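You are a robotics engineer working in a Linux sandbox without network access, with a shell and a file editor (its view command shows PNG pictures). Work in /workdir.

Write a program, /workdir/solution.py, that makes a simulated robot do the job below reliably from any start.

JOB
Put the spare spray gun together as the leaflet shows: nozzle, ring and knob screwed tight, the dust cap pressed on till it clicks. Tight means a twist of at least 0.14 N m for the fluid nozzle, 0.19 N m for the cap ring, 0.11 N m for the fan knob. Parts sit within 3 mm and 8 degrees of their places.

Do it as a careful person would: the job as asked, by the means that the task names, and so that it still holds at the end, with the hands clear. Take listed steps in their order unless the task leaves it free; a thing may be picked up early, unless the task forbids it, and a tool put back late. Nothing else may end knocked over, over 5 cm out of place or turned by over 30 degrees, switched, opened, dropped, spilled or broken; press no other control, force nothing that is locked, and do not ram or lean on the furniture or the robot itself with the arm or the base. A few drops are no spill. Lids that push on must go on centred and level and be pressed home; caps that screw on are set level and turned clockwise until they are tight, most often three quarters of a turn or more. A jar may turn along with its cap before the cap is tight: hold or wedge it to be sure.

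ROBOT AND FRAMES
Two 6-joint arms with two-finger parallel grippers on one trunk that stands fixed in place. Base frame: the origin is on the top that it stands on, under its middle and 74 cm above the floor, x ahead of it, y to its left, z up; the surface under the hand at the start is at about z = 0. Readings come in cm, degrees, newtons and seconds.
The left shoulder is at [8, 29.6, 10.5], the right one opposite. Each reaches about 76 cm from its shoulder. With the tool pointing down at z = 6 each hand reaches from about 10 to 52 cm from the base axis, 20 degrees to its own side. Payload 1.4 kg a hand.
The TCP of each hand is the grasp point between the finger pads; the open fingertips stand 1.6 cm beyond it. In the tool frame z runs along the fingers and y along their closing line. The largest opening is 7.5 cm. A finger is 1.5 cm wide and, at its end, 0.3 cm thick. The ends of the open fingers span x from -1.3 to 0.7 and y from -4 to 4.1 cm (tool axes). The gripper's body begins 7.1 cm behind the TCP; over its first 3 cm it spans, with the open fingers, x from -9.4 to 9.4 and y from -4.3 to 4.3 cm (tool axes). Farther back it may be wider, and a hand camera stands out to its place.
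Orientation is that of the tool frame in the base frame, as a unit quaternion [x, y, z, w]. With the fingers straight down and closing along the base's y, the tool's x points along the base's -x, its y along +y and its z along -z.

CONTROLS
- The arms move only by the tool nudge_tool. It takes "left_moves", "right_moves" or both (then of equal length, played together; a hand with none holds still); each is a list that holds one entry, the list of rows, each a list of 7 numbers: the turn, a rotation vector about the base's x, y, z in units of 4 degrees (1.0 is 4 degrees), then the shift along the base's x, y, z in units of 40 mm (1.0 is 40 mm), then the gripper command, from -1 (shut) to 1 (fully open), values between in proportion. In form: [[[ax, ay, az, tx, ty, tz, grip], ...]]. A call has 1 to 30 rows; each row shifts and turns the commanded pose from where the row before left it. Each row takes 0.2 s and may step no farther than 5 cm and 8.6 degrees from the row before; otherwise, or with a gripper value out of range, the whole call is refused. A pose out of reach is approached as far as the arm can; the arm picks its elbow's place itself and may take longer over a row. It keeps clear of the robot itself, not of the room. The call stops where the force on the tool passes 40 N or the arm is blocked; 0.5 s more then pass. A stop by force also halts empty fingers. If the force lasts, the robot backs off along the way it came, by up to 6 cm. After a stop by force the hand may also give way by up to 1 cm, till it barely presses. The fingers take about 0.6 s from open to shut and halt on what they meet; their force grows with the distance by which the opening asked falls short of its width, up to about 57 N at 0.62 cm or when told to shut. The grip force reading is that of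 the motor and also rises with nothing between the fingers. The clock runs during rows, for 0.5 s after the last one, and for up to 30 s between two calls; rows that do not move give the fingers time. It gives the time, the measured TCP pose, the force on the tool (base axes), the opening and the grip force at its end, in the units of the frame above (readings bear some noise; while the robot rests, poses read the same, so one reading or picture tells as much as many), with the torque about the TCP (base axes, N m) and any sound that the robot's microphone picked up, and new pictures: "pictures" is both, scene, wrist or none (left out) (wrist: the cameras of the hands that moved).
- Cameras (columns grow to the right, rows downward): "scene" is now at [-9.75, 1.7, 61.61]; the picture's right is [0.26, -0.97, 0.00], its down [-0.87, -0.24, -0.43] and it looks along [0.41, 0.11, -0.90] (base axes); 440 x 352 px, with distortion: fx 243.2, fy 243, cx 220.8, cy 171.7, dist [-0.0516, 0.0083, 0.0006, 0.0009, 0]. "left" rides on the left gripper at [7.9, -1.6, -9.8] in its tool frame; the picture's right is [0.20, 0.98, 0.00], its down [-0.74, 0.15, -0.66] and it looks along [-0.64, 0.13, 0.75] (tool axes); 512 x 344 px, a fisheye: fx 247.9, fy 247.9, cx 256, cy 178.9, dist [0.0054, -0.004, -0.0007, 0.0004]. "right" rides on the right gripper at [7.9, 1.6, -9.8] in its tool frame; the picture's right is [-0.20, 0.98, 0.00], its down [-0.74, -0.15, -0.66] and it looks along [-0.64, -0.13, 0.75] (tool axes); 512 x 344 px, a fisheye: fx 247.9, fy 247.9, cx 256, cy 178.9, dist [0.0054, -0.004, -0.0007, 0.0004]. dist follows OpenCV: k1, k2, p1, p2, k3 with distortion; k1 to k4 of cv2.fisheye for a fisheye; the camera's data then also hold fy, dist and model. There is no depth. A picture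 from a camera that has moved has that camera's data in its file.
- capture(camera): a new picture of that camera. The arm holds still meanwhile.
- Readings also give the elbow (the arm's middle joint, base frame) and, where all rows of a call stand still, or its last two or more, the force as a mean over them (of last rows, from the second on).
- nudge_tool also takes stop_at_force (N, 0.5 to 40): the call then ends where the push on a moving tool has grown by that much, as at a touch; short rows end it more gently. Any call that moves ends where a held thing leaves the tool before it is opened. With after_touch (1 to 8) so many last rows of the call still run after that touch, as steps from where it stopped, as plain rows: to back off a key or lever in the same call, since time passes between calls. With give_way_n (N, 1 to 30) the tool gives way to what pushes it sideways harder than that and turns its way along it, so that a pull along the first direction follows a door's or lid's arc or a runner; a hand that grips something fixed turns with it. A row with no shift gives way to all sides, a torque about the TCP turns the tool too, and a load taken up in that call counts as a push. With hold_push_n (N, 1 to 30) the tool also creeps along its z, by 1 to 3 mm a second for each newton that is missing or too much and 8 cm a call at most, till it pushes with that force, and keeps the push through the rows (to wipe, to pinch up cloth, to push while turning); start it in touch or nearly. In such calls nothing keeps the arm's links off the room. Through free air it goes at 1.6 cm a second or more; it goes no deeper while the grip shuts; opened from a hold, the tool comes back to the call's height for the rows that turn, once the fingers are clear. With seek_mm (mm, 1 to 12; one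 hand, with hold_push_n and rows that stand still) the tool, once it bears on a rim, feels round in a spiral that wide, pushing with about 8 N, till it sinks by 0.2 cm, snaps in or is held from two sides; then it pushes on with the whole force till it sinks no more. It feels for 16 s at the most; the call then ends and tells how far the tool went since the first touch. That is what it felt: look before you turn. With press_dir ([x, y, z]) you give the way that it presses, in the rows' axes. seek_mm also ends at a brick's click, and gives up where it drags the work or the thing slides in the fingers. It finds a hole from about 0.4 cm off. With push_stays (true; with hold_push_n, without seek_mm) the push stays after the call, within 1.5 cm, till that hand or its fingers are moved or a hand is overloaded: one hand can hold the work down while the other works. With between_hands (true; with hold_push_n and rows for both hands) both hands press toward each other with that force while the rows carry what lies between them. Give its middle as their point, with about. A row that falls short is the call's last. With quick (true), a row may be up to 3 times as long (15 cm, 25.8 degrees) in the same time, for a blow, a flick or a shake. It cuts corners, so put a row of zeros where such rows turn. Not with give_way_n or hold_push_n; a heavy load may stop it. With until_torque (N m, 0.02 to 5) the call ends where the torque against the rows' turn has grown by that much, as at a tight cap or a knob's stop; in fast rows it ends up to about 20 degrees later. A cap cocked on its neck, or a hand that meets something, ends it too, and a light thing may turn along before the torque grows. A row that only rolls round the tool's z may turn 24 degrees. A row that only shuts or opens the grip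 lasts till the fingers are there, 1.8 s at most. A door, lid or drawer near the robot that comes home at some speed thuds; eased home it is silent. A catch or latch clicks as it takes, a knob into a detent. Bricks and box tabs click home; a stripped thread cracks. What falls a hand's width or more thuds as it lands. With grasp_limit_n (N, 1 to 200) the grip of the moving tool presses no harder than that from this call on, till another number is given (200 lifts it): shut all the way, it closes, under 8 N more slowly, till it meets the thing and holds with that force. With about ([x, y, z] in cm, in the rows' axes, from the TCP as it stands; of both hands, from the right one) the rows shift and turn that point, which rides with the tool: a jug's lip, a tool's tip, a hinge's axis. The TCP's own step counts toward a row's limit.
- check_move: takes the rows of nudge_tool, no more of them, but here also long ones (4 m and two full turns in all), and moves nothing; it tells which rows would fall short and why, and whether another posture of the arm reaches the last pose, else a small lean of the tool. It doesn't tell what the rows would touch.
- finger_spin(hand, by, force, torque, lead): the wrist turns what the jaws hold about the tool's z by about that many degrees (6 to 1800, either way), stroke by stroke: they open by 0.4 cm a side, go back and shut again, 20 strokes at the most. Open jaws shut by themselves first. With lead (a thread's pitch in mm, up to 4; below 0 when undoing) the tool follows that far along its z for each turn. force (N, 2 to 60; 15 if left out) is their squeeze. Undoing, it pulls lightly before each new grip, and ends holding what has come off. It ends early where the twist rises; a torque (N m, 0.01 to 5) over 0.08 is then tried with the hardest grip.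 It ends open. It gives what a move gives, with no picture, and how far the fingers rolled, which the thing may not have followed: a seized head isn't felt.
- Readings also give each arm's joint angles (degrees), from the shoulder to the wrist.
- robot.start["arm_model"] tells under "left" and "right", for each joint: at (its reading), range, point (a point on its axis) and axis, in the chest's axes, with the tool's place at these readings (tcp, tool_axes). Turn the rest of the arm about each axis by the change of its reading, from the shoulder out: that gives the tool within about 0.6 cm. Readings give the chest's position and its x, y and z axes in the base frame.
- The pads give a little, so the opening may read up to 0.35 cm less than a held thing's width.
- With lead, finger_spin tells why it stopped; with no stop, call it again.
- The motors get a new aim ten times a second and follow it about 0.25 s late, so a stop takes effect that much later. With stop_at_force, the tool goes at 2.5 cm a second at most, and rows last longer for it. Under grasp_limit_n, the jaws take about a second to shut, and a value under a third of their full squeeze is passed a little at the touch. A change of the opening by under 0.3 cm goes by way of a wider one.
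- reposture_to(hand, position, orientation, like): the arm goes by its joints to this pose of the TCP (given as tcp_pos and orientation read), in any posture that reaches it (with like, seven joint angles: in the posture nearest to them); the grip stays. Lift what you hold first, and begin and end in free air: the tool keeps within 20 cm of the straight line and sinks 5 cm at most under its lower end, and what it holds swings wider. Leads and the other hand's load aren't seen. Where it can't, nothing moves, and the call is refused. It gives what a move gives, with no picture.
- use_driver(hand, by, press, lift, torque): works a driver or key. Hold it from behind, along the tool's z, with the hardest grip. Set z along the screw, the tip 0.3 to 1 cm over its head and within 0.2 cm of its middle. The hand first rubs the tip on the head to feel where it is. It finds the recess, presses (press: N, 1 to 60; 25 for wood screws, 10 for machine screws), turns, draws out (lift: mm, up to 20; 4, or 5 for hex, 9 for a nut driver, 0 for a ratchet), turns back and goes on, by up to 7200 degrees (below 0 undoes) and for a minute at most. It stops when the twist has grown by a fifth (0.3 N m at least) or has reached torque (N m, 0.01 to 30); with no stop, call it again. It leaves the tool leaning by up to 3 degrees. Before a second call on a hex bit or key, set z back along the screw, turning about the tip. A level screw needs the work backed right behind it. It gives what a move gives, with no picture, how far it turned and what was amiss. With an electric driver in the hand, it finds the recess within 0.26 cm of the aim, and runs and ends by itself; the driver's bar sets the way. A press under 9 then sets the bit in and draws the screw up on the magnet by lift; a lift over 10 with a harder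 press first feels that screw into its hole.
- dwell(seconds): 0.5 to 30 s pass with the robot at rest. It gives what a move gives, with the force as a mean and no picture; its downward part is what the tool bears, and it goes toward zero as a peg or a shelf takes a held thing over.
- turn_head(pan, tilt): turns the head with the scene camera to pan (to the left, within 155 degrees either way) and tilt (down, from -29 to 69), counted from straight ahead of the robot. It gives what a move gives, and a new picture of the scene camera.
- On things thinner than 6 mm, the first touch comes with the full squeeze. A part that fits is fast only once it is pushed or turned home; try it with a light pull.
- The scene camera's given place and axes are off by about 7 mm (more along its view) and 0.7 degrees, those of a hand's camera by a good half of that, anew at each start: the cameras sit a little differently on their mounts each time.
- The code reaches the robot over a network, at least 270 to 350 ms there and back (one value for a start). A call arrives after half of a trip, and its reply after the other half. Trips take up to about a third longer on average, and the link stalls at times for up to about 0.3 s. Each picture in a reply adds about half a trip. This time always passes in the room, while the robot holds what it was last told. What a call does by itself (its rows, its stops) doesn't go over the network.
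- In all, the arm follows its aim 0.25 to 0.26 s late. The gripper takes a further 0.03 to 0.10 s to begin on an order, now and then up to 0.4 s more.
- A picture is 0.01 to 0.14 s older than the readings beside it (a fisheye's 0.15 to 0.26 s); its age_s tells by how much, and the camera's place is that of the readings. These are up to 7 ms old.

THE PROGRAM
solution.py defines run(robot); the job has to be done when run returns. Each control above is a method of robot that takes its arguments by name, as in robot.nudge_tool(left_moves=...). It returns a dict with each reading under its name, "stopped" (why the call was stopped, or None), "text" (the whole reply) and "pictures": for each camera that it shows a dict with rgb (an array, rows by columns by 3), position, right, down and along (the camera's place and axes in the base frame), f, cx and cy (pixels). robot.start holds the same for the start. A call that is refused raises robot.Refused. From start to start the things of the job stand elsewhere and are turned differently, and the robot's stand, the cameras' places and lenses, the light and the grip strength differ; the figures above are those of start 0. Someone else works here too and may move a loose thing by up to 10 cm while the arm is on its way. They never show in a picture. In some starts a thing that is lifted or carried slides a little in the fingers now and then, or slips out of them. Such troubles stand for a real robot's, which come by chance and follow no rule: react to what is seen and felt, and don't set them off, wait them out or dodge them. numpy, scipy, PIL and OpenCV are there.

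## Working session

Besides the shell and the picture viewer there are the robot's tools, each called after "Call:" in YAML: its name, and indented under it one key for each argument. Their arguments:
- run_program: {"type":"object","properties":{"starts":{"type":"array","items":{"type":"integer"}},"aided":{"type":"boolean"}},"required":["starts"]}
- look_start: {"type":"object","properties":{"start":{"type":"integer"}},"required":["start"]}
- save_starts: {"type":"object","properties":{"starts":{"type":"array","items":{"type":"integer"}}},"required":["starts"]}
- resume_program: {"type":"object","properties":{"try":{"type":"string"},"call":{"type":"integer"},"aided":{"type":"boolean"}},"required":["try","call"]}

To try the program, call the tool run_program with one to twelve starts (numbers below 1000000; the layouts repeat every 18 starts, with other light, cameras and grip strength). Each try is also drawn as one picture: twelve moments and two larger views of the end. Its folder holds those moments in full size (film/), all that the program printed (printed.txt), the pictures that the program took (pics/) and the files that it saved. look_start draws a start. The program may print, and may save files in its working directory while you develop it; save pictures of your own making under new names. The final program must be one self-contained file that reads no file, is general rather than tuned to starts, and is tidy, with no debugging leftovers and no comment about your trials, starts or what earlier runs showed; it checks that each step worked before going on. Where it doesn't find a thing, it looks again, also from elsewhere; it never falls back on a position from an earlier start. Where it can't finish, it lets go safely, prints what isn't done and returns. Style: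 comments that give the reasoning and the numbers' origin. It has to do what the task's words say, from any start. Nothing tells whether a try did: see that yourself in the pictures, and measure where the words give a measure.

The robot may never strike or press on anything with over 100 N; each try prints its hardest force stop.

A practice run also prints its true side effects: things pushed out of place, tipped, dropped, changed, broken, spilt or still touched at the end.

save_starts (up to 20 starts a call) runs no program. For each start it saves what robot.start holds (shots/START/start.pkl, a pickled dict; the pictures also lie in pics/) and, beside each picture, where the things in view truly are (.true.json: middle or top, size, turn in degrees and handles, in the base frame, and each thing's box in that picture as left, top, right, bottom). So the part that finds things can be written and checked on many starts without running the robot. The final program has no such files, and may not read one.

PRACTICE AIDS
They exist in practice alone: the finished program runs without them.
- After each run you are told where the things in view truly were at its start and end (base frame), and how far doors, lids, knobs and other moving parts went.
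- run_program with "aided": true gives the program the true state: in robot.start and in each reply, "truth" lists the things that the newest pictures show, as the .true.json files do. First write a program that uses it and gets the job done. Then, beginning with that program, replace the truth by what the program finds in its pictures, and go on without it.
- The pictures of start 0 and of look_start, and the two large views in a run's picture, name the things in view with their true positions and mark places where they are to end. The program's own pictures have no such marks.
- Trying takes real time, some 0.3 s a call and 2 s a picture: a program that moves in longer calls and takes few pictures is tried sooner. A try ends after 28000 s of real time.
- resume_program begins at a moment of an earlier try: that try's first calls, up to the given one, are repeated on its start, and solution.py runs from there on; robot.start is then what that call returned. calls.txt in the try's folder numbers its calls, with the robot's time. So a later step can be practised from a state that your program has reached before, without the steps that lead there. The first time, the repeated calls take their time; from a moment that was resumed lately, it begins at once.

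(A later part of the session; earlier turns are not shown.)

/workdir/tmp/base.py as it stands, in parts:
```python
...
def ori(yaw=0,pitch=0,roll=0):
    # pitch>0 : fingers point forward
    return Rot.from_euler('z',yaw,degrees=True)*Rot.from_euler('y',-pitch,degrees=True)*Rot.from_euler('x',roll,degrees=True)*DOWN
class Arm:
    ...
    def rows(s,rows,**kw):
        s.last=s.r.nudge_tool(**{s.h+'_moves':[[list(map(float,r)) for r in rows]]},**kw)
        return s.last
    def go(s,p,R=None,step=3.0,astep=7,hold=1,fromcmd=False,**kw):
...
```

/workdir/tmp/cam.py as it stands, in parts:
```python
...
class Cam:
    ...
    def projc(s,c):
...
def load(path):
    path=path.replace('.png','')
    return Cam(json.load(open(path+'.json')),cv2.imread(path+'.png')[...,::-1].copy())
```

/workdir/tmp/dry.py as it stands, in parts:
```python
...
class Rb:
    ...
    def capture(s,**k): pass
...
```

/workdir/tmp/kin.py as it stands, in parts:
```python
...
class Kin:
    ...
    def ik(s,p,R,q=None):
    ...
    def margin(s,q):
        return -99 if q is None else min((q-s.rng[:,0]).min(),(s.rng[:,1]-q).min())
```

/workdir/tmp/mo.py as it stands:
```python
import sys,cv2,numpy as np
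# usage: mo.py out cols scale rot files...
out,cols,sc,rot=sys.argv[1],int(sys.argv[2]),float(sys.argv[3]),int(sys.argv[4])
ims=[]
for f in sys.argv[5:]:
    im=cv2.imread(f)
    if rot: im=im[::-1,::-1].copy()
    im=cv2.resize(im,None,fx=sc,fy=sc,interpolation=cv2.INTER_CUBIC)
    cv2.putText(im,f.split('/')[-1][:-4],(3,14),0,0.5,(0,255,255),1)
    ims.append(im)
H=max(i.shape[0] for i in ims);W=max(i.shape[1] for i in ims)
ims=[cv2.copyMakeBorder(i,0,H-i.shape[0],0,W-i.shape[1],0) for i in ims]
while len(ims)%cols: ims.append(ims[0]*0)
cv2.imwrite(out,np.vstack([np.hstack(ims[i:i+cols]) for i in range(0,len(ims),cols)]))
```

Call:
run_program:
  starts: [7]

```text
start 7: the program ran to its end; ended at 65 s after 40 calls; force stops 0; side effects: none; picture: runs/004_start7/film.png
truly, at the start (base frame, cm): air baffle middle [26.2, 27.3, 2.2], turned -81.0 degrees; nozzle seal middle [27.1, 21.2, 2.0], turned -81.0 degrees; air cap middle [42.2, -31.4, 1.8], turned -123.0 degrees; fluid nozzle middle [38.1, 12.1, 1.1], turned -83.0 degrees; cap ring middle [23.7, -19.7, 1.4], turned 97.0 degrees; dust cap middle [15.4, -8.4, 1.7], turned 4.0 degrees; fan knob middle [31.1, -29.7, 1.1], turned 82.0 degrees; peg board middle [26.6, 24.3, 1.2], turned -81.0 degrees; leaflet middle [54.1, 5.8, 13.3], turned -87.0 degrees; sealed lacquer tin middle [65.5, -49.0, 3.9], turned -130.0 degrees; painted swatch middle [66.5, 56.0, 0.9], turned -65.0 degrees
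truly, at the end (base frame, cm): air baffle middle [26.2, 27.3, 2.2], turned -81.0 degrees; nozzle seal middle [27.1, 21.2, 2.0], turned -81.0 degrees; air cap middle [42.2, -31.4, 1.8], turned -123.0 degrees; fluid nozzle middle [38.1, 12.1, 1.1], turned -83.0 degrees; cap ring middle [23.7, -19.7, 1.4], turned 97.0 degrees; dust cap middle [15.4, -8.4, 1.7], turned 4.0 degrees; fan knob middle [31.1, -29.7, 1.1], turned 82.0 degrees; peg board middle [26.6, 24.3, 1.2], turned -81.0 degrees; leaflet middle [54.1, 5.8, 13.3], turned -87.0 degrees; sealed lacquer tin middle [65.5, -49.0, 3.9], turned -130.0 degrees
25.29  3.16 24.35] err [ 0.29 -0.14  0.35] rot err [-0.2 -1.2 -0.7] None [1.4, -0.9, 2.2]
margin 36.058497867798955
left go [19.36  5.35 22.  ] -> [19.23  5.3  22.01] err [-0.13 -0.05  0.01] rot err [-0.   0.6  0.4] None [1.0, -0.9, 1.5]
margin 41.835918171656914
left go [21.56  8.21 20.  ] -> [21.38  8.62 19.83] err [-0.18  0.41 -0.17] rot err [ 0.2 -0.1  0.3] None [-0.2, -1.6, 1.4]
margin 43.1368493079938
left go [19.84 10.67 14.  ] -> [20.09 10.68 13.77] err [ 0.25  0.01 -0.23] rot err [ 0.  -0.9 -0.3] None [-1.4, -0.3, -1.1]
margin 42.37599787450222
left go [19.84 10.67  8.  ] -> [19.84 10.72  8.24] err [0.   0.05 0.24] rot err [-0.2  0.1  0. ] None [-2.0, 1.0, -0.2]
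margin 32.30923816076992
left go [19.84 10.67 20.  ] -> [19.7  10.58 19.74] err [-0.14 -0.09 -0.26] rot err [0.4 0.8 0.1] None [1.9, -0.4, 0.7]
margin 21.70883412297289
left go [25.   7.3 24. ] -> [24.99  7.27 23.98] err [-0.01 -0.03 -0.02] rot err [-0.2 -0.4  0.3] None [-1.9, 0.1, -2.9]
margin 29.698277919123207
left go [25.  11.3 17. ] -> [25.01 11.32 17.25] err [0.01 0.02 0.25] rot err [0.4 0.3 0.1] None [1.4, -1.3, 1.6]
left go [33. 27. 22.] -> [33.02 26.91 21.88] err [ 0.02 -0.09 -0.12] rot err [-0.5 -0.9 -1. ] None [-2.8, 0.2, -2.0]
right go [ 33. -27.  22.] -> [ 33.03 -27.05  22.12] err [ 0.03 -0.05  0.12] rot err [-0.1  0.1 -0.2] None [1.1, -0.2, 2.0]
margin 24.89482393887733
right go [22.5  -1.03 24.  ] -> [22.32 -1.22 23.9 ] err [-0.18 -0.19 -0.1 ] rot err [-0.2  0.4  0.2] None [-0.1, 0.9, -0.7]
margin 37.68566714906564
right go [26.5  5.9 25. ] -> [26.38  5.92 24.92] err [-0.12  0.02 -0.08] rot err [-0.1  0.   0. ] None [-1.4, -1.5, -1.6]
margin 44.589967630676995
right go [21.   -3.63 20.  ] -> [21.24 -3.38 20.26] err [0.24 0.25 0.26] rot err [ 0.2 -0.2 -0.1] None [1.9, 0.8, 1.4]
margin 37.48156262938346
right go [19.5  -6.23 14.  ] -> [19.7  -6.04 14.25] err [0.2  0.19 0.25] rot err [ 0.6 -0.7  0.1] None [1.7, 1.5, 1.7]
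margin 43.12261491356449
right go [25.  -7.7 15. ] -> [24.6  -7.99 14.42] err [-0.4  -0.29 -0.58] rot err [-1.1  0.2 -0.3] None [-2.9, 0.0, -2.1]
margin 30.07543016335743
right go [14.66 -0.46 18.  ] -> [14.91 -0.54 18.07] err [ 0.25 -0.08  0.07] rot err [-0.1  0.   0.4] None [1.6, -2.6, -1.9]
margin 22.588139563900867
right go [25.   3.3 25. ] -> [24.97  3.34 25.24] err [-0.03  0.04  0.24] rot err [ 0.5 -0.8 -0.3] None [-0.9, -3.3, -2.7]
right go [ 33. -27.  22.] -> [ 33.03 -26.98  21.85] err [ 0.03  0.02 -0.15] rot err [-0.4 -0.1  0.1] None [-3.1, 2.0, -4.5]
```

```bash
cd /workdir/runs/004_start7/pics; ls *.png | tr '\n' ' '; python3 /workdir/tmp/mo.py /workdir/tmp/a.png 3 1 1 $(ls *_left.png | tail -n +2) $(ls *_right.png | tail -n +2)
```

```text
000_left.png 000_right.png 000_scene.png 004_left.png 006_left.png 009_left.png 011_left.png 014_left.png 016_left.png 019_left.png 021_left.png 024_left.png 026_left.png 029_left.png 034_right.png 037_right.png 039_right.png 042_right.png 044_right.png 047_right.png 049_right.png 
```

View /workdir/tmp/a.png

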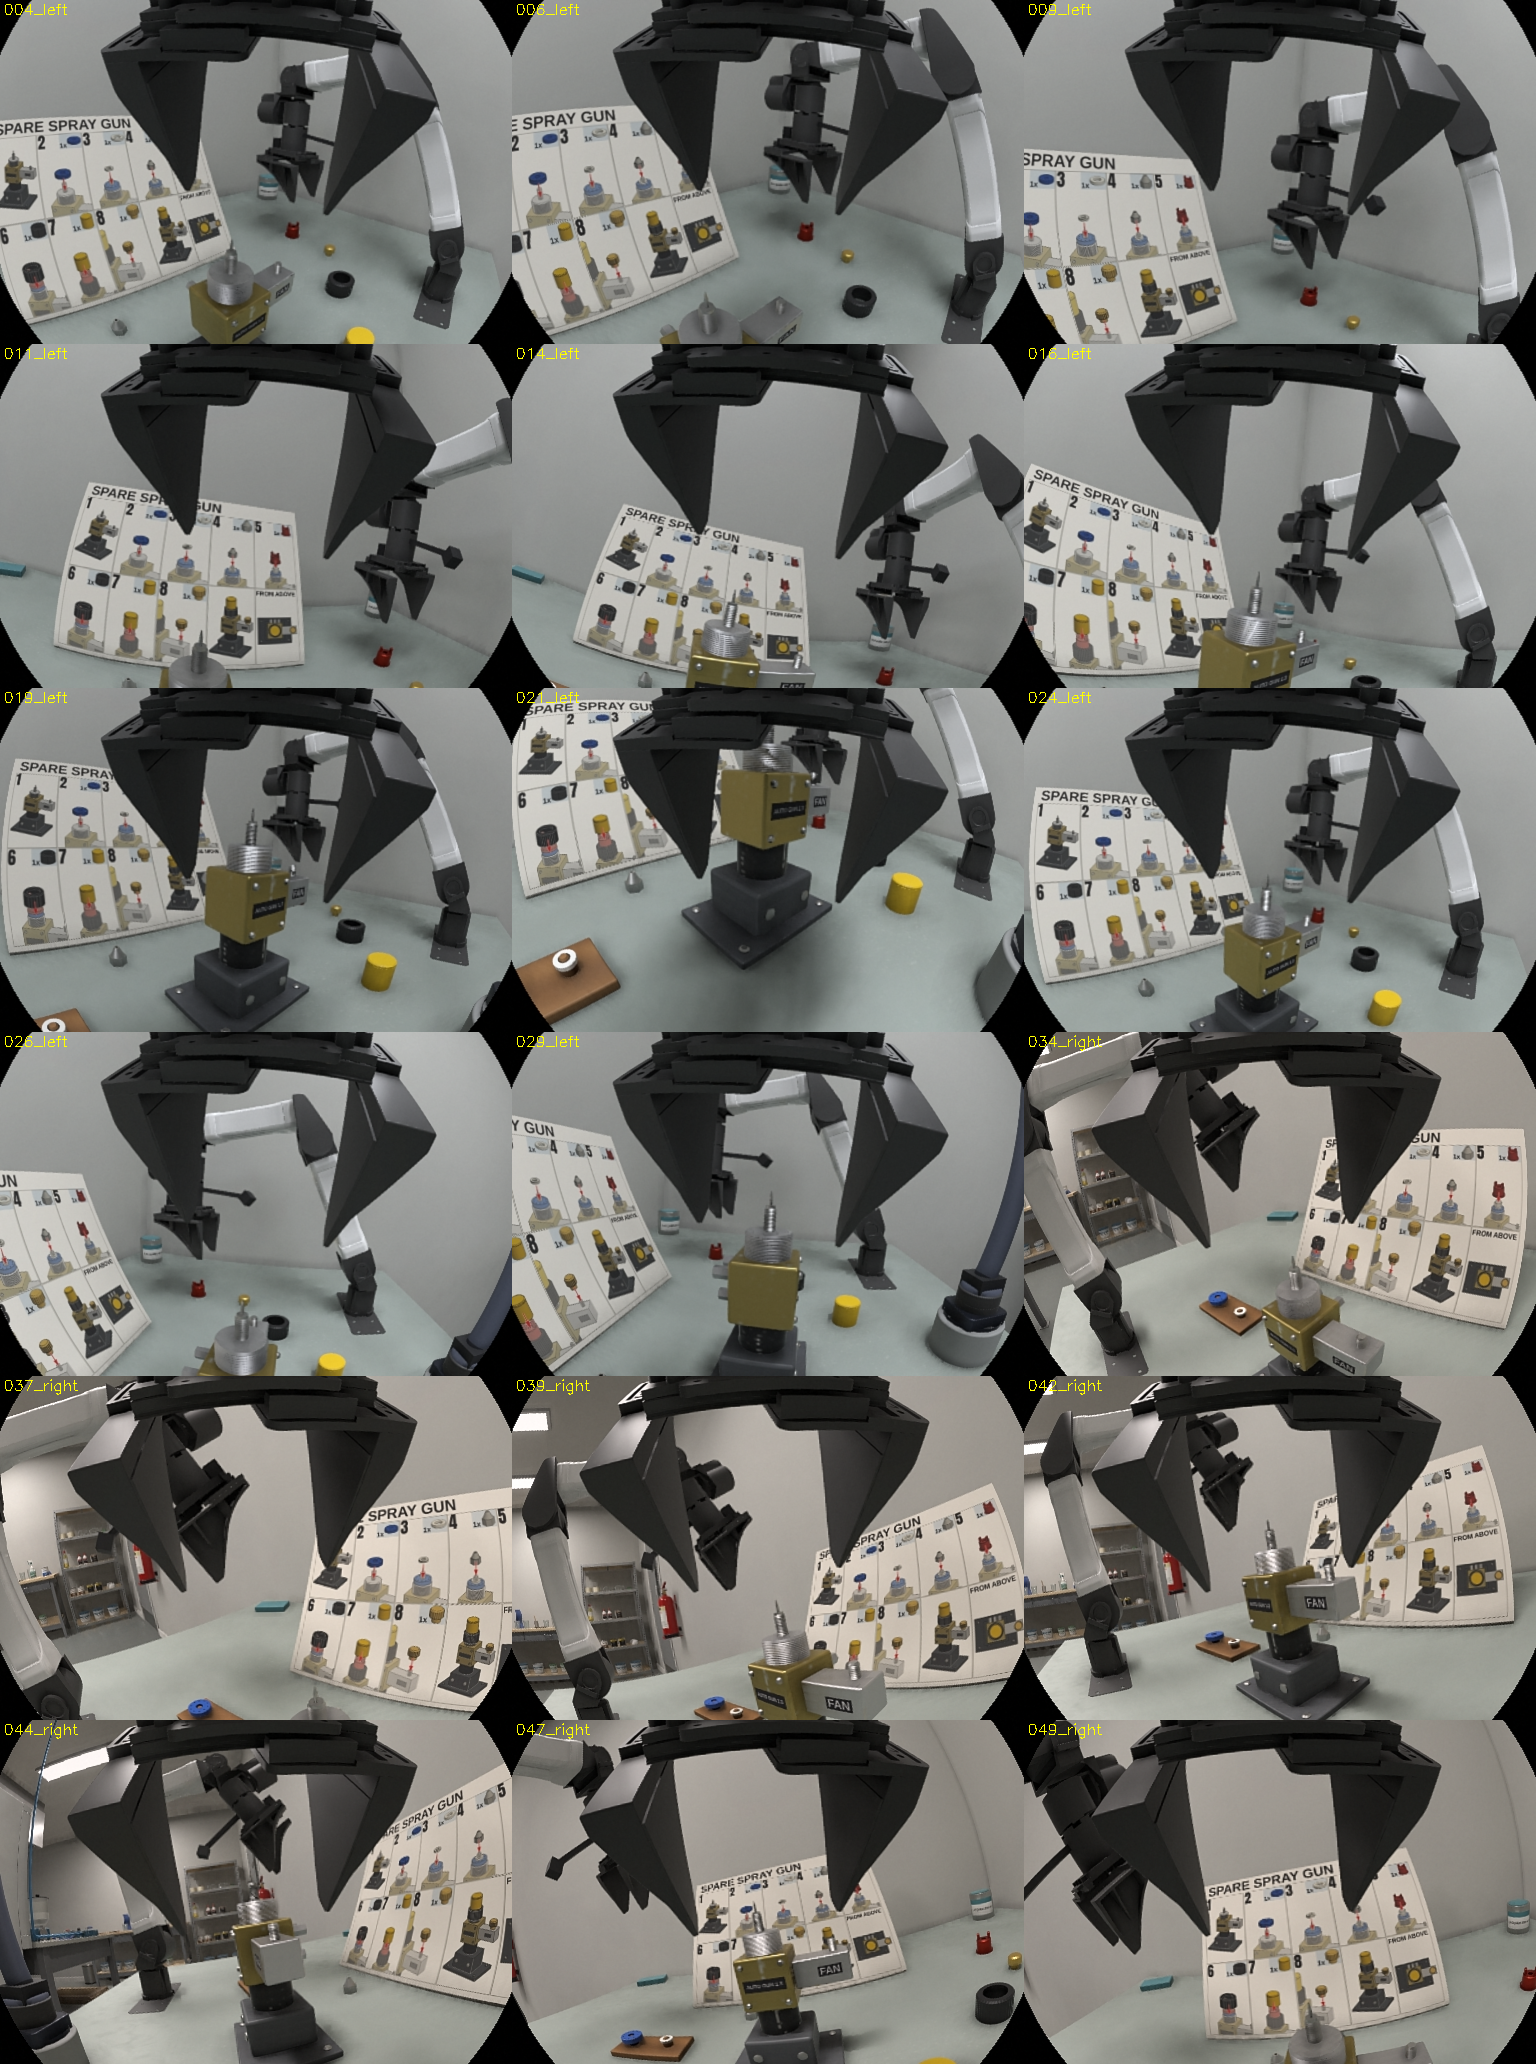

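```bash
cd /workdir; cat > tmp/crop.py <<'E'
import sys,cv2,numpy as np
# crop.py out cols scale  file:x0,y0,x1,y1 ...  (coordinates in the 180deg rotated picture), with tick marks
def crop(f,box,sc,rot=True,im=None):
    im=cv2.imread(f) if im is None else im
    if rot: im=im[::-1,::-1]
    x0,y0,x1,y1=box
    im=cv2.copyMakeBorder(im,0,200,0,200,0)
    c=cv2.resize(im[y0:y1,x0:x1],None,fx=sc,fy=sc,interpolation=cv2.INTER_CUBIC)
    for x in range((x0//10+1)*10,x1,10):
        X=int((x-x0+.5)*sc); cv2.line(c,(X,0),(X,6),(0,255,255),1)
        if x%20==0: cv2.putText(c,str(x),(X-12,18),0,0.4,(0,255,255),1)
    for y in range((y0//10+1)*10,y1,10):
        Y=int((y-y0+.5)*sc); cv2.line(c,(0,Y),(6,Y),(0,255,255),1)
        if y%20==0: cv2.putText(c,str(y),(8,Y+4),0,0.4,(0,255,255),1)
    return c
def sheet(out,ims,cols):
    H=max(i.shape[0] for i in ims);W=max(i.shape[1] for i in ims)
    ims=[cv2.copyMakeBorder(i,0,H-i.shape[0],0,W-i.shape[1],0) for i in ims]
    while len(ims)%cols: ims.append(ims[0]*0)
    cv2.imwrite(out,np.vstack([np.hstack(ims[i:i+cols]) for i in range(0,len(ims),cols)]))
if __name__=='__main__':
    out,cols,sc=sys.argv[1],int(sys.argv[2]),int(sys.argv[3])
    sheet(out,[crop(a.split(':')[0],list(map(int,a.split(':')[1].split(','))),sc) for a in sys.argv[4:]],cols)
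E
cd runs/004_start7/pics; python3 /workdir/tmp/crop.py /workdir/tmp/a.png 2 4 019_left.png:155,110,330,344 042_right.png:190,130,365,344 
```

```text
(no output)
```

View /workdir/tmp/a.png

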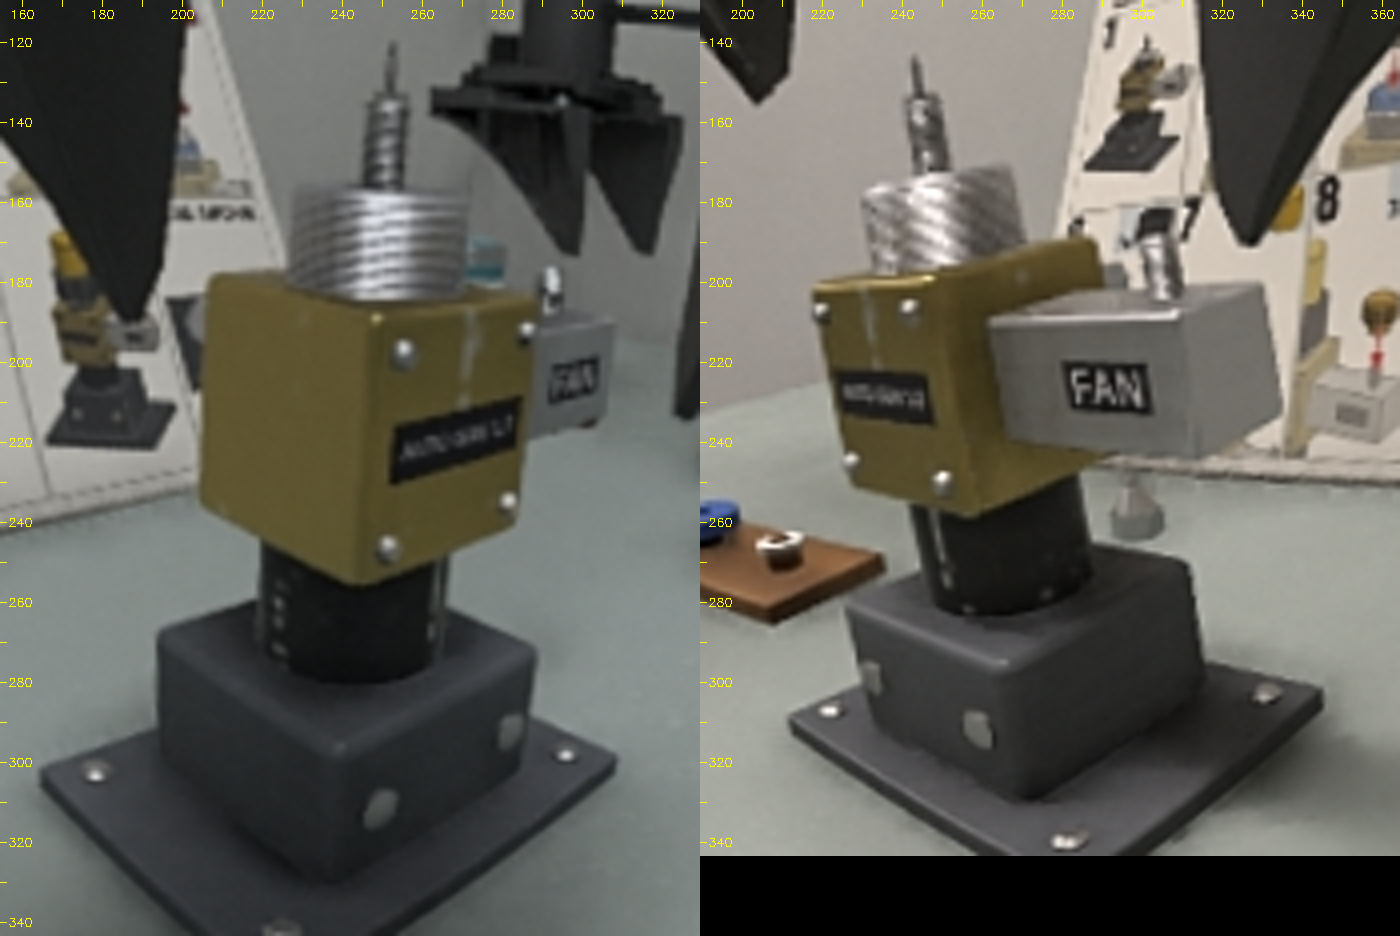

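```bash
cd /workdir; cat > tmp/ba.py <<'E'
import sys; sys.path.insert(0,'tmp')
from cam import *
from scipy.optimize import least_squares
from scipy.spatial.transform import Rotation as Rot
# gun frame: x = away from label face (back), y = left, arm toward -y
P0=dict(gx=25,gy=3.3,yaw=0,tip=16,post=15,head=13,bt=11.5,bb=7,bx=2.2,by=2.2,px=4.5,py=6,pt=.5,sy=6,st=12,ax=1.1,ay=7,at=11,ab=9,qx=3,qy=3.5,qt=4,sa=1.6,sz1=11,sz0=8)
def pts(g):
    G=lambda k:g[k]
    d=dict(tip=(0,0,G('tip')),post=(0,0,G('post')),head=(0,0,G('head')),stud=(0,-G('sy'),G('st')))
    for n,(sx,sy) in dict(fl=(-1,1),fr=(-1,-1),bl=(1,1),br=(1,-1)).items():
        d['bt'+n]=(sx*G('bx'),sy*G('by'),G('bt')); d['bb'+n]=(sx*G('bx'),sy*G('by'),G('bb'))
        d['p'+n]=(sx*G('px'),sy*G('py'),G('pt')); d['qt'+n]=(sx*G('qx'),sy*G('qy'),G('qt')); d['qb'+n]=(sx*G('qx'),sy*G('qy'),G('pt'))
        d['at'+n]=(sx*G('ax'),-G('ay') if sy<0 else -G('by'),G('at')); d['ab'+n]=(sx*G('ax'),-G('ay') if sy<0 else -G('by'),G('ab'))
    d['sTL']=(-G('bx')-.1,G('sa'),G('sz1'));d['sTR']=(-G('bx')-.1,-G('sa'),G('sz1'));d['sBL']=(-G('bx')-.1,G('sa'),G('sz0'));d['sBR']=(-G('bx')-.1,-G('sa'),G('sz0'))
    R=Rot.from_euler('z',G('yaw'),degrees=True)
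    d={k:R.apply(v)+[G('gx'),G('gy'),0] for k,v in d.items()}
    d.update(dust=(15.4,-8.4,3.45),ring=(23.7,-19.7,2.8),knob=(31.1,-29.7,2.2),noz=(38.1,12.1,2.2),seal=(27.1,21.2,2.2),baf=(26.2,27.3,2.6))
    return d
A={k:(155+x/4-.5,110+y/4-.5) for k,(x,y) in dict(tip=(393,42),post=(387,97),head=(382,190),btfl=(375,316),btbl=(208,277),btfr=(540,298),bbfl=(360,587),bbbl=(200,503),bbfr=(518,522),pbl=(42,770),pfr=(617,755),stud=(552,270),atfr=(614,318),sTL=(403,353),sTR=(527,333),sBL=(388,549),sBR=(509,503),qtfl=(340,748),qtbl=(158,632),qtfr=(537,648),qbfl=(330,885)).items()}
A.update(dust=(381,270),ring=(350,236),knob=(336,219),noz=(117,259),seal=(53,338))
B={k:(190+(x-700)/4-.5,130+y/4-.5) for k,(x,y) in dict(tip=(915,55),post=(924,95),btfl=(812,283),btfr=(935,278),btbr=(1097,237),bbfl=(850,485),bbfr=(968,519),pfl=(790,718),pbr=(1323,690),stud=(1158,238),atfr=(1180,312),atbr=(1263,283),abfr=(1197,460),abbr=(1284,420),atfl=(990,318),abfl=(1005,440),sTL=(821,312),sTR=(909,310),sBL=(851,464),sBR=(942,482),qtfl=(845,600),qtfr=(1005,668),qtbr=(1190,562),qbfr=(1030,802),seal=(780,541),noz=(1132,470)).items()}
obs=[(load('runs/004_start7/pics/019_left'),A),(load('runs/004_start7/pics/042_right'),B)]
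K=list(P0)
def res(x):
    g=dict(zip(K,x)); d=pts(g); r=[]
    for i,(c,o) in enumerate(obs):
        w=x[len(K)+6*i:][:6]
        for k,uv in o.items():
            cc=Rot.from_rotvec(w[:3]).apply(np.array(d[k])-c.p-w[3:])@c.M.T
            r+=list(c.projc(cc)-(np.array([511,343])-uv))
        r+=list(w[:3]*2)+list(w[3:]*.2)
    return np.array(r)
s=least_squares(res,np.r_[list(P0.values()),np.zeros(12)],loss='soft_l1')
print({k:round(float(v),2) for k,v in zip(K,s.x)}); w=s.x[len(K):].reshape(-1,6); print(np.degrees(w[:,:3]).round(1),w[:,3:].round(2)); print(np.abs(res(s.x)).mean(),np.abs(res(s.x)).max())
E
python3 tmp/ba.py
```

```text
{'gx': 25.43, 'gy': 3.99, 'yaw': -0.32, 'tip': 18.32, 'post': 17.22, 'head': 15.24, 'bt': 13.16, 'bb': 7.97, 'bx': 2.57, 'by': 2.51, 'px': 4.35, 'py': 5.95, 'pt': 0.81, 'sy': 6.64, 'st': 13.24, 'ax': 1.27, 'ay': 7.96, 'at': 12.03, 'ab': 9.31, 'qx': 3.01, 'qy': 3.25, 'qt': 4.7, 'sa': 1.91, 'sz1': 12.5, 'sz0': 8.67}
[[ 1.7  5.2  0.5]
 [-2.4 -0.1  0.6]] [[-0.67 -0.68  0.05]
 [-0.63  1.05  0.44]]
0.40052252991279386 3.315418442799995
```

```bash
cd /workdir
cat > tmp/t1.py <<'E'
import sys; sys.path.insert(0,'tmp')
from kin import *; from base import *
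d=pickle.load(open('shots/7/start.pkl','rb'))
k=Kin(d,'left')
print('min pitch; rows z, cols r',list(range(20,68,4)))
for z in (2,6,14,17,19,21,24):
  row=[]
  for r in range(20,68,4):
    for a in range(0,91,2):
        if k.margin(k.ik(np.array([6+r,30,z]),ori(0,a).as_matrix()))>2: break
    else: a=None
    row.append(a)
  print(z,row)
for r in (26,32,37):
 for z in (18,23):
  for a in (15,20,25,30,40):
    out=[]
    for flip in (0,180):
        ok=[ph for ph in range(-120,121,5) if k.margin(k.ik(np.array([6+r,30,z]),(ori(ph,a)*Rot.from_euler('z',flip,degrees=True)).as_matrix(),[0,25,70,70,90,(ph if not flip else ph-180*np.sign(ph))*-1]))>2]
        ok=[o for o in ok if o>=0]
        out.append((min(ok),max(ok)) if ok else None)
    print(r,z,a,out)
E
python3 tmp/t1.py
```

```text
min pitch; rows z, cols r [20, 24, 28, 32, 36, 40, 44, 48, 52, 56, 60, 64]
2 [0, 0, 0, 0, 0, 0, 0, 4, 14, 22, 32, 40]
6 [0, 0, 0, 0, 0, 0, 0, 8, 16, 26, 34, 44]
14 [0, 0, 0, 0, 2, 6, 12, 18, 26, 34, 42, 50]
17 [0, 0, 2, 4, 8, 12, 16, 22, 30, 38, 46, 54]
19 [6, 6, 6, 8, 12, 14, 20, 26, 32, 40, 48, 56]
21 [12, 12, 12, 12, 16, 18, 22, 28, 36, 44, 50, 58]
24 [20, 18, 18, 18, 20, 24, 28, 34, 40, 48, 54, 62]
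26 18 15 [(0, 75), None]
26 18 20 [(0, 75), None]
26 18 25 [(0, 75), None]
26 18 30 [(0, 75), None]
26 18 40 [(0, 70), None]
26 23 15 [(0, 10), None]
26 23 20 [(0, 40), None]
26 23 25 [(0, 50), None]
26 23 30 [(0, 55), None]
26 23 40 [(0, 60), None]
32 18 15 [(0, 70), None]
32 18 20 [(0, 75), None]
32 18 25 [(0, 75), None]
32 18 30 [(0, 75), None]
32 18 40 [(0, 75), None]
32 23 15 [None, None]
32 23 20 [(0, 35), None]
32 23 25 [(0, 50), None]
32 23 30 [(0, 55), None]
32 23 40 [(0, 60), None]
37 18 15 [(0, 55), None]
37 18 20 [(0, 65), None]
37 18 25 [(0, 70), None]
37 18 30 [(0, 70), None]
37 18 40 [(0, 75), None]
37 23 15 [None, None]
37 23 20 [(0, 20), None]
37 23 25 [(0, 45), None]
37 23 30 [(0, 50), None]
37 23 40 [(0, 60), None]
```

```bash
cd /workdir; cat tmp/base.py tmp/kin.py > solution.py; cat >> solution.py <<'E'
def run(robot):
    L=Arm(robot,'left'); R=Arm(robot,'right')
    L.go([33,27,22],ori(-20,25))
    L.go([25,6,22],ori(-50,25),hold=2)
    p0=L.p; R0=L.R; c=np.zeros(3)
    def st(d,n=1,hold=1,**k):
        nonlocal c
        d=np.array(d,float); c=c+d
        L.rows([[0,0,0,*(d/4/n),1]]*n+[[0]*6+[1]]*hold,**k)
        print('cmd',(c*10).round(1),'meas',((L.p-p0)*10).round(1),(L.R*R0.inv()).as_rotvec(degrees=True).round(1),L.last['left_ft_force'])
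    st([0,0,0]); st([0,0,0])
    for ax in range(3):
        e=np.eye(3)[ax]
        for i in range(6): st(e*.1)
        for i in range(6): st(-e*.1)
    for i in range(3): st([.4,0,0])
    for i in range(3): st([-.4,0,0])
    for i in range(3): st([0,0,.4])
    for i in range(3): st([0,0,-.4])
    print(L.last['text'])
    L.go([33,27,22],ori(-20,25))
    def look(A,P,az,pitch,up):
        Rm=ori(az,pitch)
        A.go(np.array(P)+[0,0,up],Rm,hold=3); robot.capture(camera=A.h)
    look(L,[26.2,27.3,2.2],0,0,5);look(L,[29.2,26,2.2],0,0,4);look(L,[29.2,21,2.2],0,0,3)
    look(L,[26.2,25,2.2],-10,25,3)
    L.go([33,22,12],ori(-20,10))
    look(L,[40,11,1],-30,0,3); look(L,[38.1,12.1,1],-30,25,3)
    L.go([33,27,12],ori(-20,10))
    look(R,[42.2,-31.4,2],0,20,4);look(R,[47,-31.4,2],0,0,4)
    look(R,[33,-29.7,2],0,0,5);look(R,[31.1,-29.7,2],0,30,3)
    look(R,[26,-18,2],30,0,5);look(R,[23.7,-19.7,2],30,25,3.5)
    R.go([23,-18,10],ori(30,10))
    look(R,[15.4,-8.4,2],70,20,4.5)
E
```

```text
(no output)
```

Call:
run_program:
  starts: [7]

```text
start 7: the program ran to its end; ended at 118 s after 82 calls; force stops 0; side effects: none; picture: runs/005_start7/film.png
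truly, at the start (base frame, cm): air baffle middle [26.2, 27.3, 2.2], turned -81.0 degrees; nozzle seal middle [27.1, 21.2, 2.0], turned -81.0 degrees; air cap middle [42.2, -31.4, 1.8], turned -123.0 degrees; fluid nozzle middle [38.1, 12.1, 1.1], turned -83.0 degrees; cap ring middle [23.7, -19.7, 1.4], turned 97.0 degrees; dust cap middle [15.4, -8.4, 1.7], turned 4.0 degrees; fan knob middle [31.1, -29.7, 1.1], turned 82.0 degrees; peg board middle [26.6, 24.3, 1.2], turned -81.0 degrees; leaflet middle [54.1, 5.8, 13.3], turned -87.0 degrees; sealed lacquer tin middle [65.5, -49.0, 3.9], turned -130.0 degrees; painted swatch middle [66.5, 56.0, 0.9], turned -65.0 degrees
truly, at the end (base frame, cm): air baffle middle [26.2, 27.3, 2.2], turned -81.0 degrees; nozzle seal middle [27.1, 21.2, 2.0], turned -81.0 degrees; air cap middle [42.2, -31.4, 1.8], turned -123.0 degrees; fluid nozzle middle [38.1, 12.1, 1.1], turned -83.0 degrees; cap ring middle [23.7, -19.7, 1.4], turned 97.0 degrees; dust cap middle [15.4, -8.4, 1.7], turned 4.0 degrees; fan knob middle [31.1, -29.7, 1.1], turned 82.0 degrees; peg board middle [26.6, 24.3, 1.2], turned -81.0 degrees; leaflet middle [54.7, 5.6, 13.3], turned -88.0 degrees
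, 12.21]
right_orientation: [-0.001, 1.0, 0.003, -0.018]
right_ft_force: [-0.1, -0.1, 0.3]
right_moment: [0.0, -0.01, -0.03]
right_finger_gap: 7.5
right_finger_force: 0.0
right_joint angles: [0.5, 26.2, 0.0, 73.2, 82.7, 89.6, 0.4]
right_elbow: [19.69, -29.9, 34.21]
left joints allow a turn about the tool's z of: [120.0, -120.0]
chest position: [0.0, -0.0, 10.51]
chest axes: [[1.0, 0.0, 0.0], [0.0, 1.0, 0.0], [0.0, 0.0, 1.0]]
head pan, tilt: [0.8, 59.6]
left go [33. 27. 22.] -> [32.91 27.07 21.99] err [-0.09  0.07 -0.01] rot err [-0.  -0.6  0.4] None [0.4, -0.2, 0.1]
left go [26.2 27.3  7.2] -> [26.24 27.23  7.59] err [ 0.04 -0.07  0.39] rot err [-0.3 -0.3 -0.5] None [-0.4, 1.0, 0.4]
left go [29.2 26.   6.2] -> [28.79 26.1   5.91] err [-0.41  0.1  -0.29] rot err [ 0.   0.6 -0.1] None [-3.7, 2.0, -0.9]
left go [29.2 21.   5.2] -> [29.36 21.01  5.34] err [0.16 0.01 0.14] rot err [0.  0.1 0.3] None [-1.7, 1.3, -0.5]
left go [26.2 25.   5.2] -> [26.54 24.79  5.19] err [ 0.34 -0.21 -0.01] rot err [-0.1 -0.3  0.1] None [1.8, -1.2, 0.4]
left go [33. 22. 12.] -> [32.86 22.35 11.86] err [-0.14  0.35 -0.14] rot err [ 0.2 -0.5  0.7] None [-3.0, 1.4, -2.6]
left go [40. 11.  4.] -> [40.07 11.1   4.56] err [0.07 0.1  0.56] rot err [-0.1 -0.4 -0.3] None [-4.6, 2.5, -0.2]
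left go [38.1 12.1  4. ] -> [38.16 11.87  3.25] err [ 0.06 -0.23 -0.75] rot err [ 0.4  1.3 -0.4] None [2.7, -1.6, 0.4]
left go [33. 27. 12.] -> [32.95 26.82 11.84] err [-0.05 -0.18 -0.16] rot err [-0.  -0.1  0.1] None [-0.1, -1.3, -2.2]
right go [ 42.2 -31.4   6. ] -> [ 42.23 -31.35   5.79] err [ 0.03  0.05 -0.21] rot err [ 0.   0.7 -0.2] None [2.4, 0.2, 0.1]
right go [ 47.  -31.4   6. ] -> [ 46.82 -31.48   6.56] err [-0.18 -0.08  0.56] rot err [ 0.5 -1.   0. ] None [-4.0, -0.6, -0.4]
right go [ 33.  -29.7   7. ] -> [ 33.31 -29.68   6.64] err [ 0.31  0.02 -0.36] rot err [-0.1  0.6  0.1] None [2.4, -1.6, 0.9]
right go [ 31.1 -29.7   5. ] -> [ 31.14 -29.73   5.16] err [ 0.04 -0.03  0.16] rot err [-0.2  0.2 -0.2] None [2.2, -0.7, 0.7]
right go [ 26. -18.   7.] -> [ 25.84 -18.15   6.86] err [-0.16 -0.15 -0.14] rot err [ 0.  -0.6 -0.2] None [-1.7, -2.5, -0.8]
right go [ 23.7 -19.7   5.5] -> [ 23.78 -19.44   5.67] err [0.08 0.26 0.17] rot err [0.1 0.3 0.2] None [1.2, 0.0, 0.9]
right go [ 23. -18.  10.] -> [ 22.78 -18.19   9.67] err [-0.22 -0.19 -0.33] rot err [0.  0.1 0.1] None [-1.1, -1.9, -1.9]
right go [15.4 -8.4  6.5] -> [15.65 -8.27  6.93] err [0.25 0.13 0.43] rot err [ 0.3 -0.3 -0.4] None [0.5, 0.0, 1.4]
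```

```bash
cd /workdir; grep -E "^cmd" runs/005_start7/printed.txt; cd runs/005_start7/pics;  python3 /workdir/tmp/mo.py /workdir/tmp/a.png 3 1 1 $(ls *_left.png | tail -n +2|sed -n '1p;3p;4p;6p') $(ls *_right.png | tail -n +2)
```

```text
cmd [0. 0. 0.] meas [ 0.  -0.1  0. ] [0. 0. 0.] [-0.8, 1.6, -1.7]
cmd [0. 0. 0.] meas [ 0.  -0.1  0.1] [0. 0. 0.] [-1.8, 2.1, -0.9]
cmd [1. 0. 0.] meas [ 0.4 -0.1 -0.1] [0. 0. 0.] [-2.1, 1.8, -3.0]
cmd [2. 0. 0.] meas [0.7 0.1 0. ] [-0.1 -0.1  0.1] [-2.7, 1.7, -1.9]
cmd [3. 0. 0.] meas [ 1.6 -0.3 -0.2] [-0.   0.   0.1] [-2.0, 1.2, -2.3]
cmd [4. 0. 0.] meas [ 2.1 -0.6 -0.6] [-0.   0.   0.1] [-1.9, 1.5, -2.1]
cmd [5. 0. 0.] meas [ 3.8 -1.7  0. ] [ 0.  -0.1  0.1] [-1.6, 2.2, -1.2]
cmd [6. 0. 0.] meas [ 4.6 -1.4  0. ] [ 0.  -0.1  0.1] [-2.2, 1.2, -2.0]
cmd [5. 0. 0.] meas [ 4.2 -1.6  0.1] [-0.1 -0.1  0.1] [-0.2, -0.1, 0.1]
cmd [4. 0. 0.] meas [ 4.5 -1.4  0.1] [ 0.  -0.1  0.1] [0.1, 1.0, -2.2]
cmd [3. 0. 0.] meas [ 4.1 -1.7  0.1] [-0.1 -0.1  0.1] [-1.1, 1.0, -0.6]
cmd [2. 0. 0.] meas [ 3.8 -1.8  0.1] [-0.  -0.1  0. ] [0.8, -0.1, 0.6]
cmd [1. 0. 0.] meas [ 3.  -2.3  0.4] [-0.  -0.1  0. ] [-0.1, -1.1, 1.1]
cmd [0. 0. 0.] meas [ 2.6 -2.6  0.4] [-0.  -0.1 -0.1] [1.8, -0.7, 0.7]
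cmd [0. 1. 0.] meas [ 2.6 -2.5  0.4] [-0.  -0.1 -0.1] [2.6, -1.2, 1.8]
cmd [0. 2. 0.] meas [ 2.7 -1.5  0.2] [ 0.  -0.3 -0.1] [1.8, -0.7, 1.5]
cmd [0. 3. 0.] meas [ 2.7 -1.5  0.2] [ 0.  -0.3 -0.1] [1.9, -1.5, 2.1]
cmd [0. 4. 0.] meas [ 2.5 -1.   0.5] [-0.  -0.4 -0.1] [2.2, -1.6, 1.9]
cmd [0. 5. 0.] meas [2.2 0.  1.2] [-0.1 -0.5  0. ] [1.2, -2.2, 2.2]
cmd [0. 6. 0.] meas [1.5 1.3 0.6] [-0.  -0.4  0.1] [1.3, -1.8, 2.1]
cmd [0. 5. 0.] meas [1.5 1.3 0.5] [-0.  -0.4  0.1] [1.1, -1.4, 1.9]
cmd [0. 4. 0.] meas [1.1 1.  0.5] [-0.  -0.4  0.1] [1.4, -0.9, 1.5]
cmd [0. 3. 0.] meas [1.  0.7 0.5] [-0.1 -0.4  0. ] [-0.2, -0.1, 0.6]
cmd [0. 2. 0.] meas [0.8 0.6 0.6] [-0.1 -0.4  0. ] [-0.8, 1.1, -1.8]
cmd [0. 1. 0.] meas [0.5 0.1 0.5] [-0.  -0.4 -0.1] [-0.2, 2.3, -0.9]
cmd [0. 0. 0.] meas [ 0.3 -0.4  0.7] [-0.  -0.4 -0.1] [-1.1, 2.1, -2.3]
cmd [0. 0. 1.] meas [ 0.3 -0.5  0.4] [-0.  -0.4 -0.2] [-1.3, 2.4, -3.2]
cmd [0. 0. 2.] meas [ 1.6 -2.2  2.2] [-0.2 -0.6 -0.2] [0.0, 1.7, -2.5]
cmd [0. 0. 3.] meas [ 1.6 -2.5  3.7] [-0.4 -0.6 -0.3] [-0.1, 3.0, -1.2]
cmd [0. 0. 4.] meas [ 1.9 -2.7  4.6] [-0.4 -0.7 -0.2] [-0.6, 2.5, -2.6]
cmd [0. 0. 5.] meas [ 1.7 -2.4  4.8] [-0.4 -0.6 -0.3] [-0.7, 2.2, -2.7]
cmd [0. 0. 6.] meas [ 1.7 -2.8  6.4] [-0.4 -0.6 -0.3] [-1.3, 1.8, -2.6]
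cmd [0. 0. 5.] meas [ 1.8 -2.8  6.4] [-0.4 -0.7 -0.2] [-0.7, 1.7, -1.4]
cmd [0. 0. 4.] meas [ 1.8 -2.8  6.4] [-0.4 -0.7 -0.2] [-0.4, 0.8, -0.7]
cmd [0. 0. 3.] meas [ 1.8 -2.8  6.3] [-0.4 -0.7 -0.2] [0.4, -0.3, 1.1]
cmd [0. 0. 2.] meas [ 1.5 -2.4  5. ] [-0.2 -0.6 -0.2] [1.5, -1.1, 1.9]
cmd [0. 0. 1.] meas [ 1.1 -2.6  3.4] [-0.2 -0.5 -0.3] [1.5, 0.0, 2.0]
cmd [0. 0. 0.] meas [ 1.4 -2.8  3.3] [-0.2 -0.5 -0.2] [0.6, -0.5, 1.6]
cmd [4. 0. 0.] meas [ 2.9 -2.   3.3] [-0.2 -0.5  0. ] [-1.2, -0.3, 1.0]
cmd [8. 0. 0.] meas [ 6.6 -0.8  1.7] [ 0.2 -0.3  0.1] [-1.3, 0.4, -0.1]
cmd [12.  0.  0.] meas [10.6 -0.5 -0.9] [ 0.5 -0.4  0.3] [-2.2, 1.0, -2.6]
cmd [8. 0. 0.] meas [ 9.5 -1.1 -0.6] [ 0.5 -0.4 -0.1] [0.0, 1.5, -0.3]
cmd [4. 0. 0.] meas [ 7.2 -3.2 -0.9] [ 0.3 -0.3 -0.2] [2.7, -0.2, 2.5]
cmd [0. 0. 0.] meas [ 3.1 -4.   0.1] [ 0.  -0.3 -0.2] [2.1, -0.7, 2.9]
cmd [0. 0. 4.] meas [ 2.4 -3.4  1.7] [ 0.2 -0.2 -0.2] [-0.3, 0.8, -2.7]
cmd [0. 0. 8.] meas [ 2.2 -2.8  6.4] [-0.1 -0.4 -0.3] [-0.7, 2.3, -2.9]
cmd [ 0.  0. 12.] meas [ 1.9 -2.5 12.6] [-0.4 -0.7 -0.2] [-1.2, 2.1, -2.1]
cmd [0. 0. 8.] meas [ 1.5 -2.1 10.4] [-0.2 -0.6 -0.2] [0.8, -1.3, 2.5]
cmd [0. 0. 4.] meas [ 1.4 -2.7  6.1] [-0.  -0.4 -0.2] [1.4, -0.7, 2.3]
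cmd [0. 0. 0.] meas [ 1.9 -3.3  0.3] [ 0.2 -0.1 -0.2] [1.6, -2.1, 1.5]
```

View /workdir/tmp/a.png

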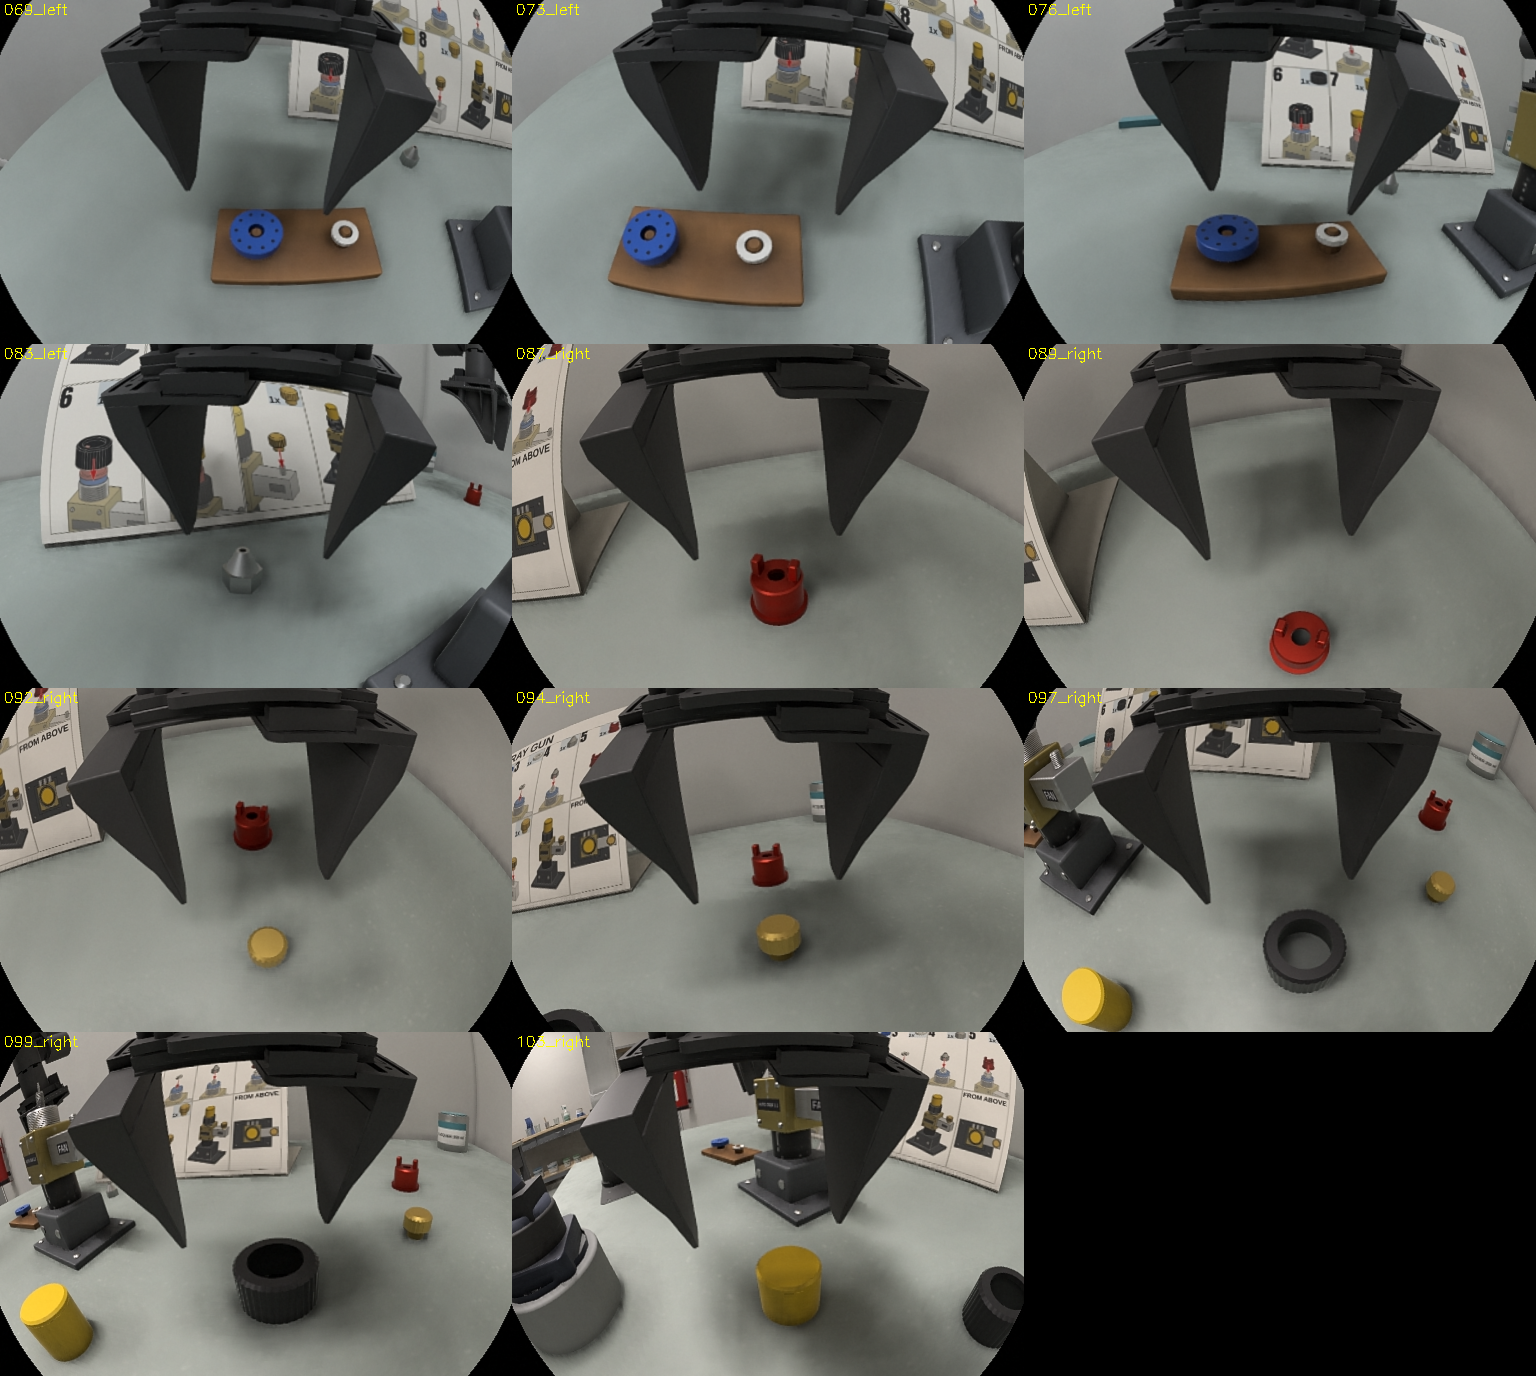

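```bash
cd /workdir/runs/005_start7/pics; python3 /workdir/tmp/crop.py /workdir/tmp/a.png 4 4 076_left.png:160,195,250,285 076_left.png:265,195,355,285 073_left.png:195,200,285,290 083_left.png:197,180,287,270 087_right.png:222,200,312,290 089_right.png:230,250,320,340 094_right.png:222,205,312,295 099_right.png:230,200,322,296 097_right.png:235,215,325,310 103_right.png:232,205,322,298 069_left.png:210,190,300,280 099_right.png:375,120,465,215;
cd ../../003_start7/pics;  python3 /workdir/tmp/crop.py /workdir/tmp/b.png 3 4 013_right.png:190,50,270,160 013_right.png:120,170,330,300 009_left.png:215,225,300,330 009_left.png:305,225,450,330 007_left.png:190,175,380,280 007_left.png:380,120,490,270 
```

```text
(no output)
```

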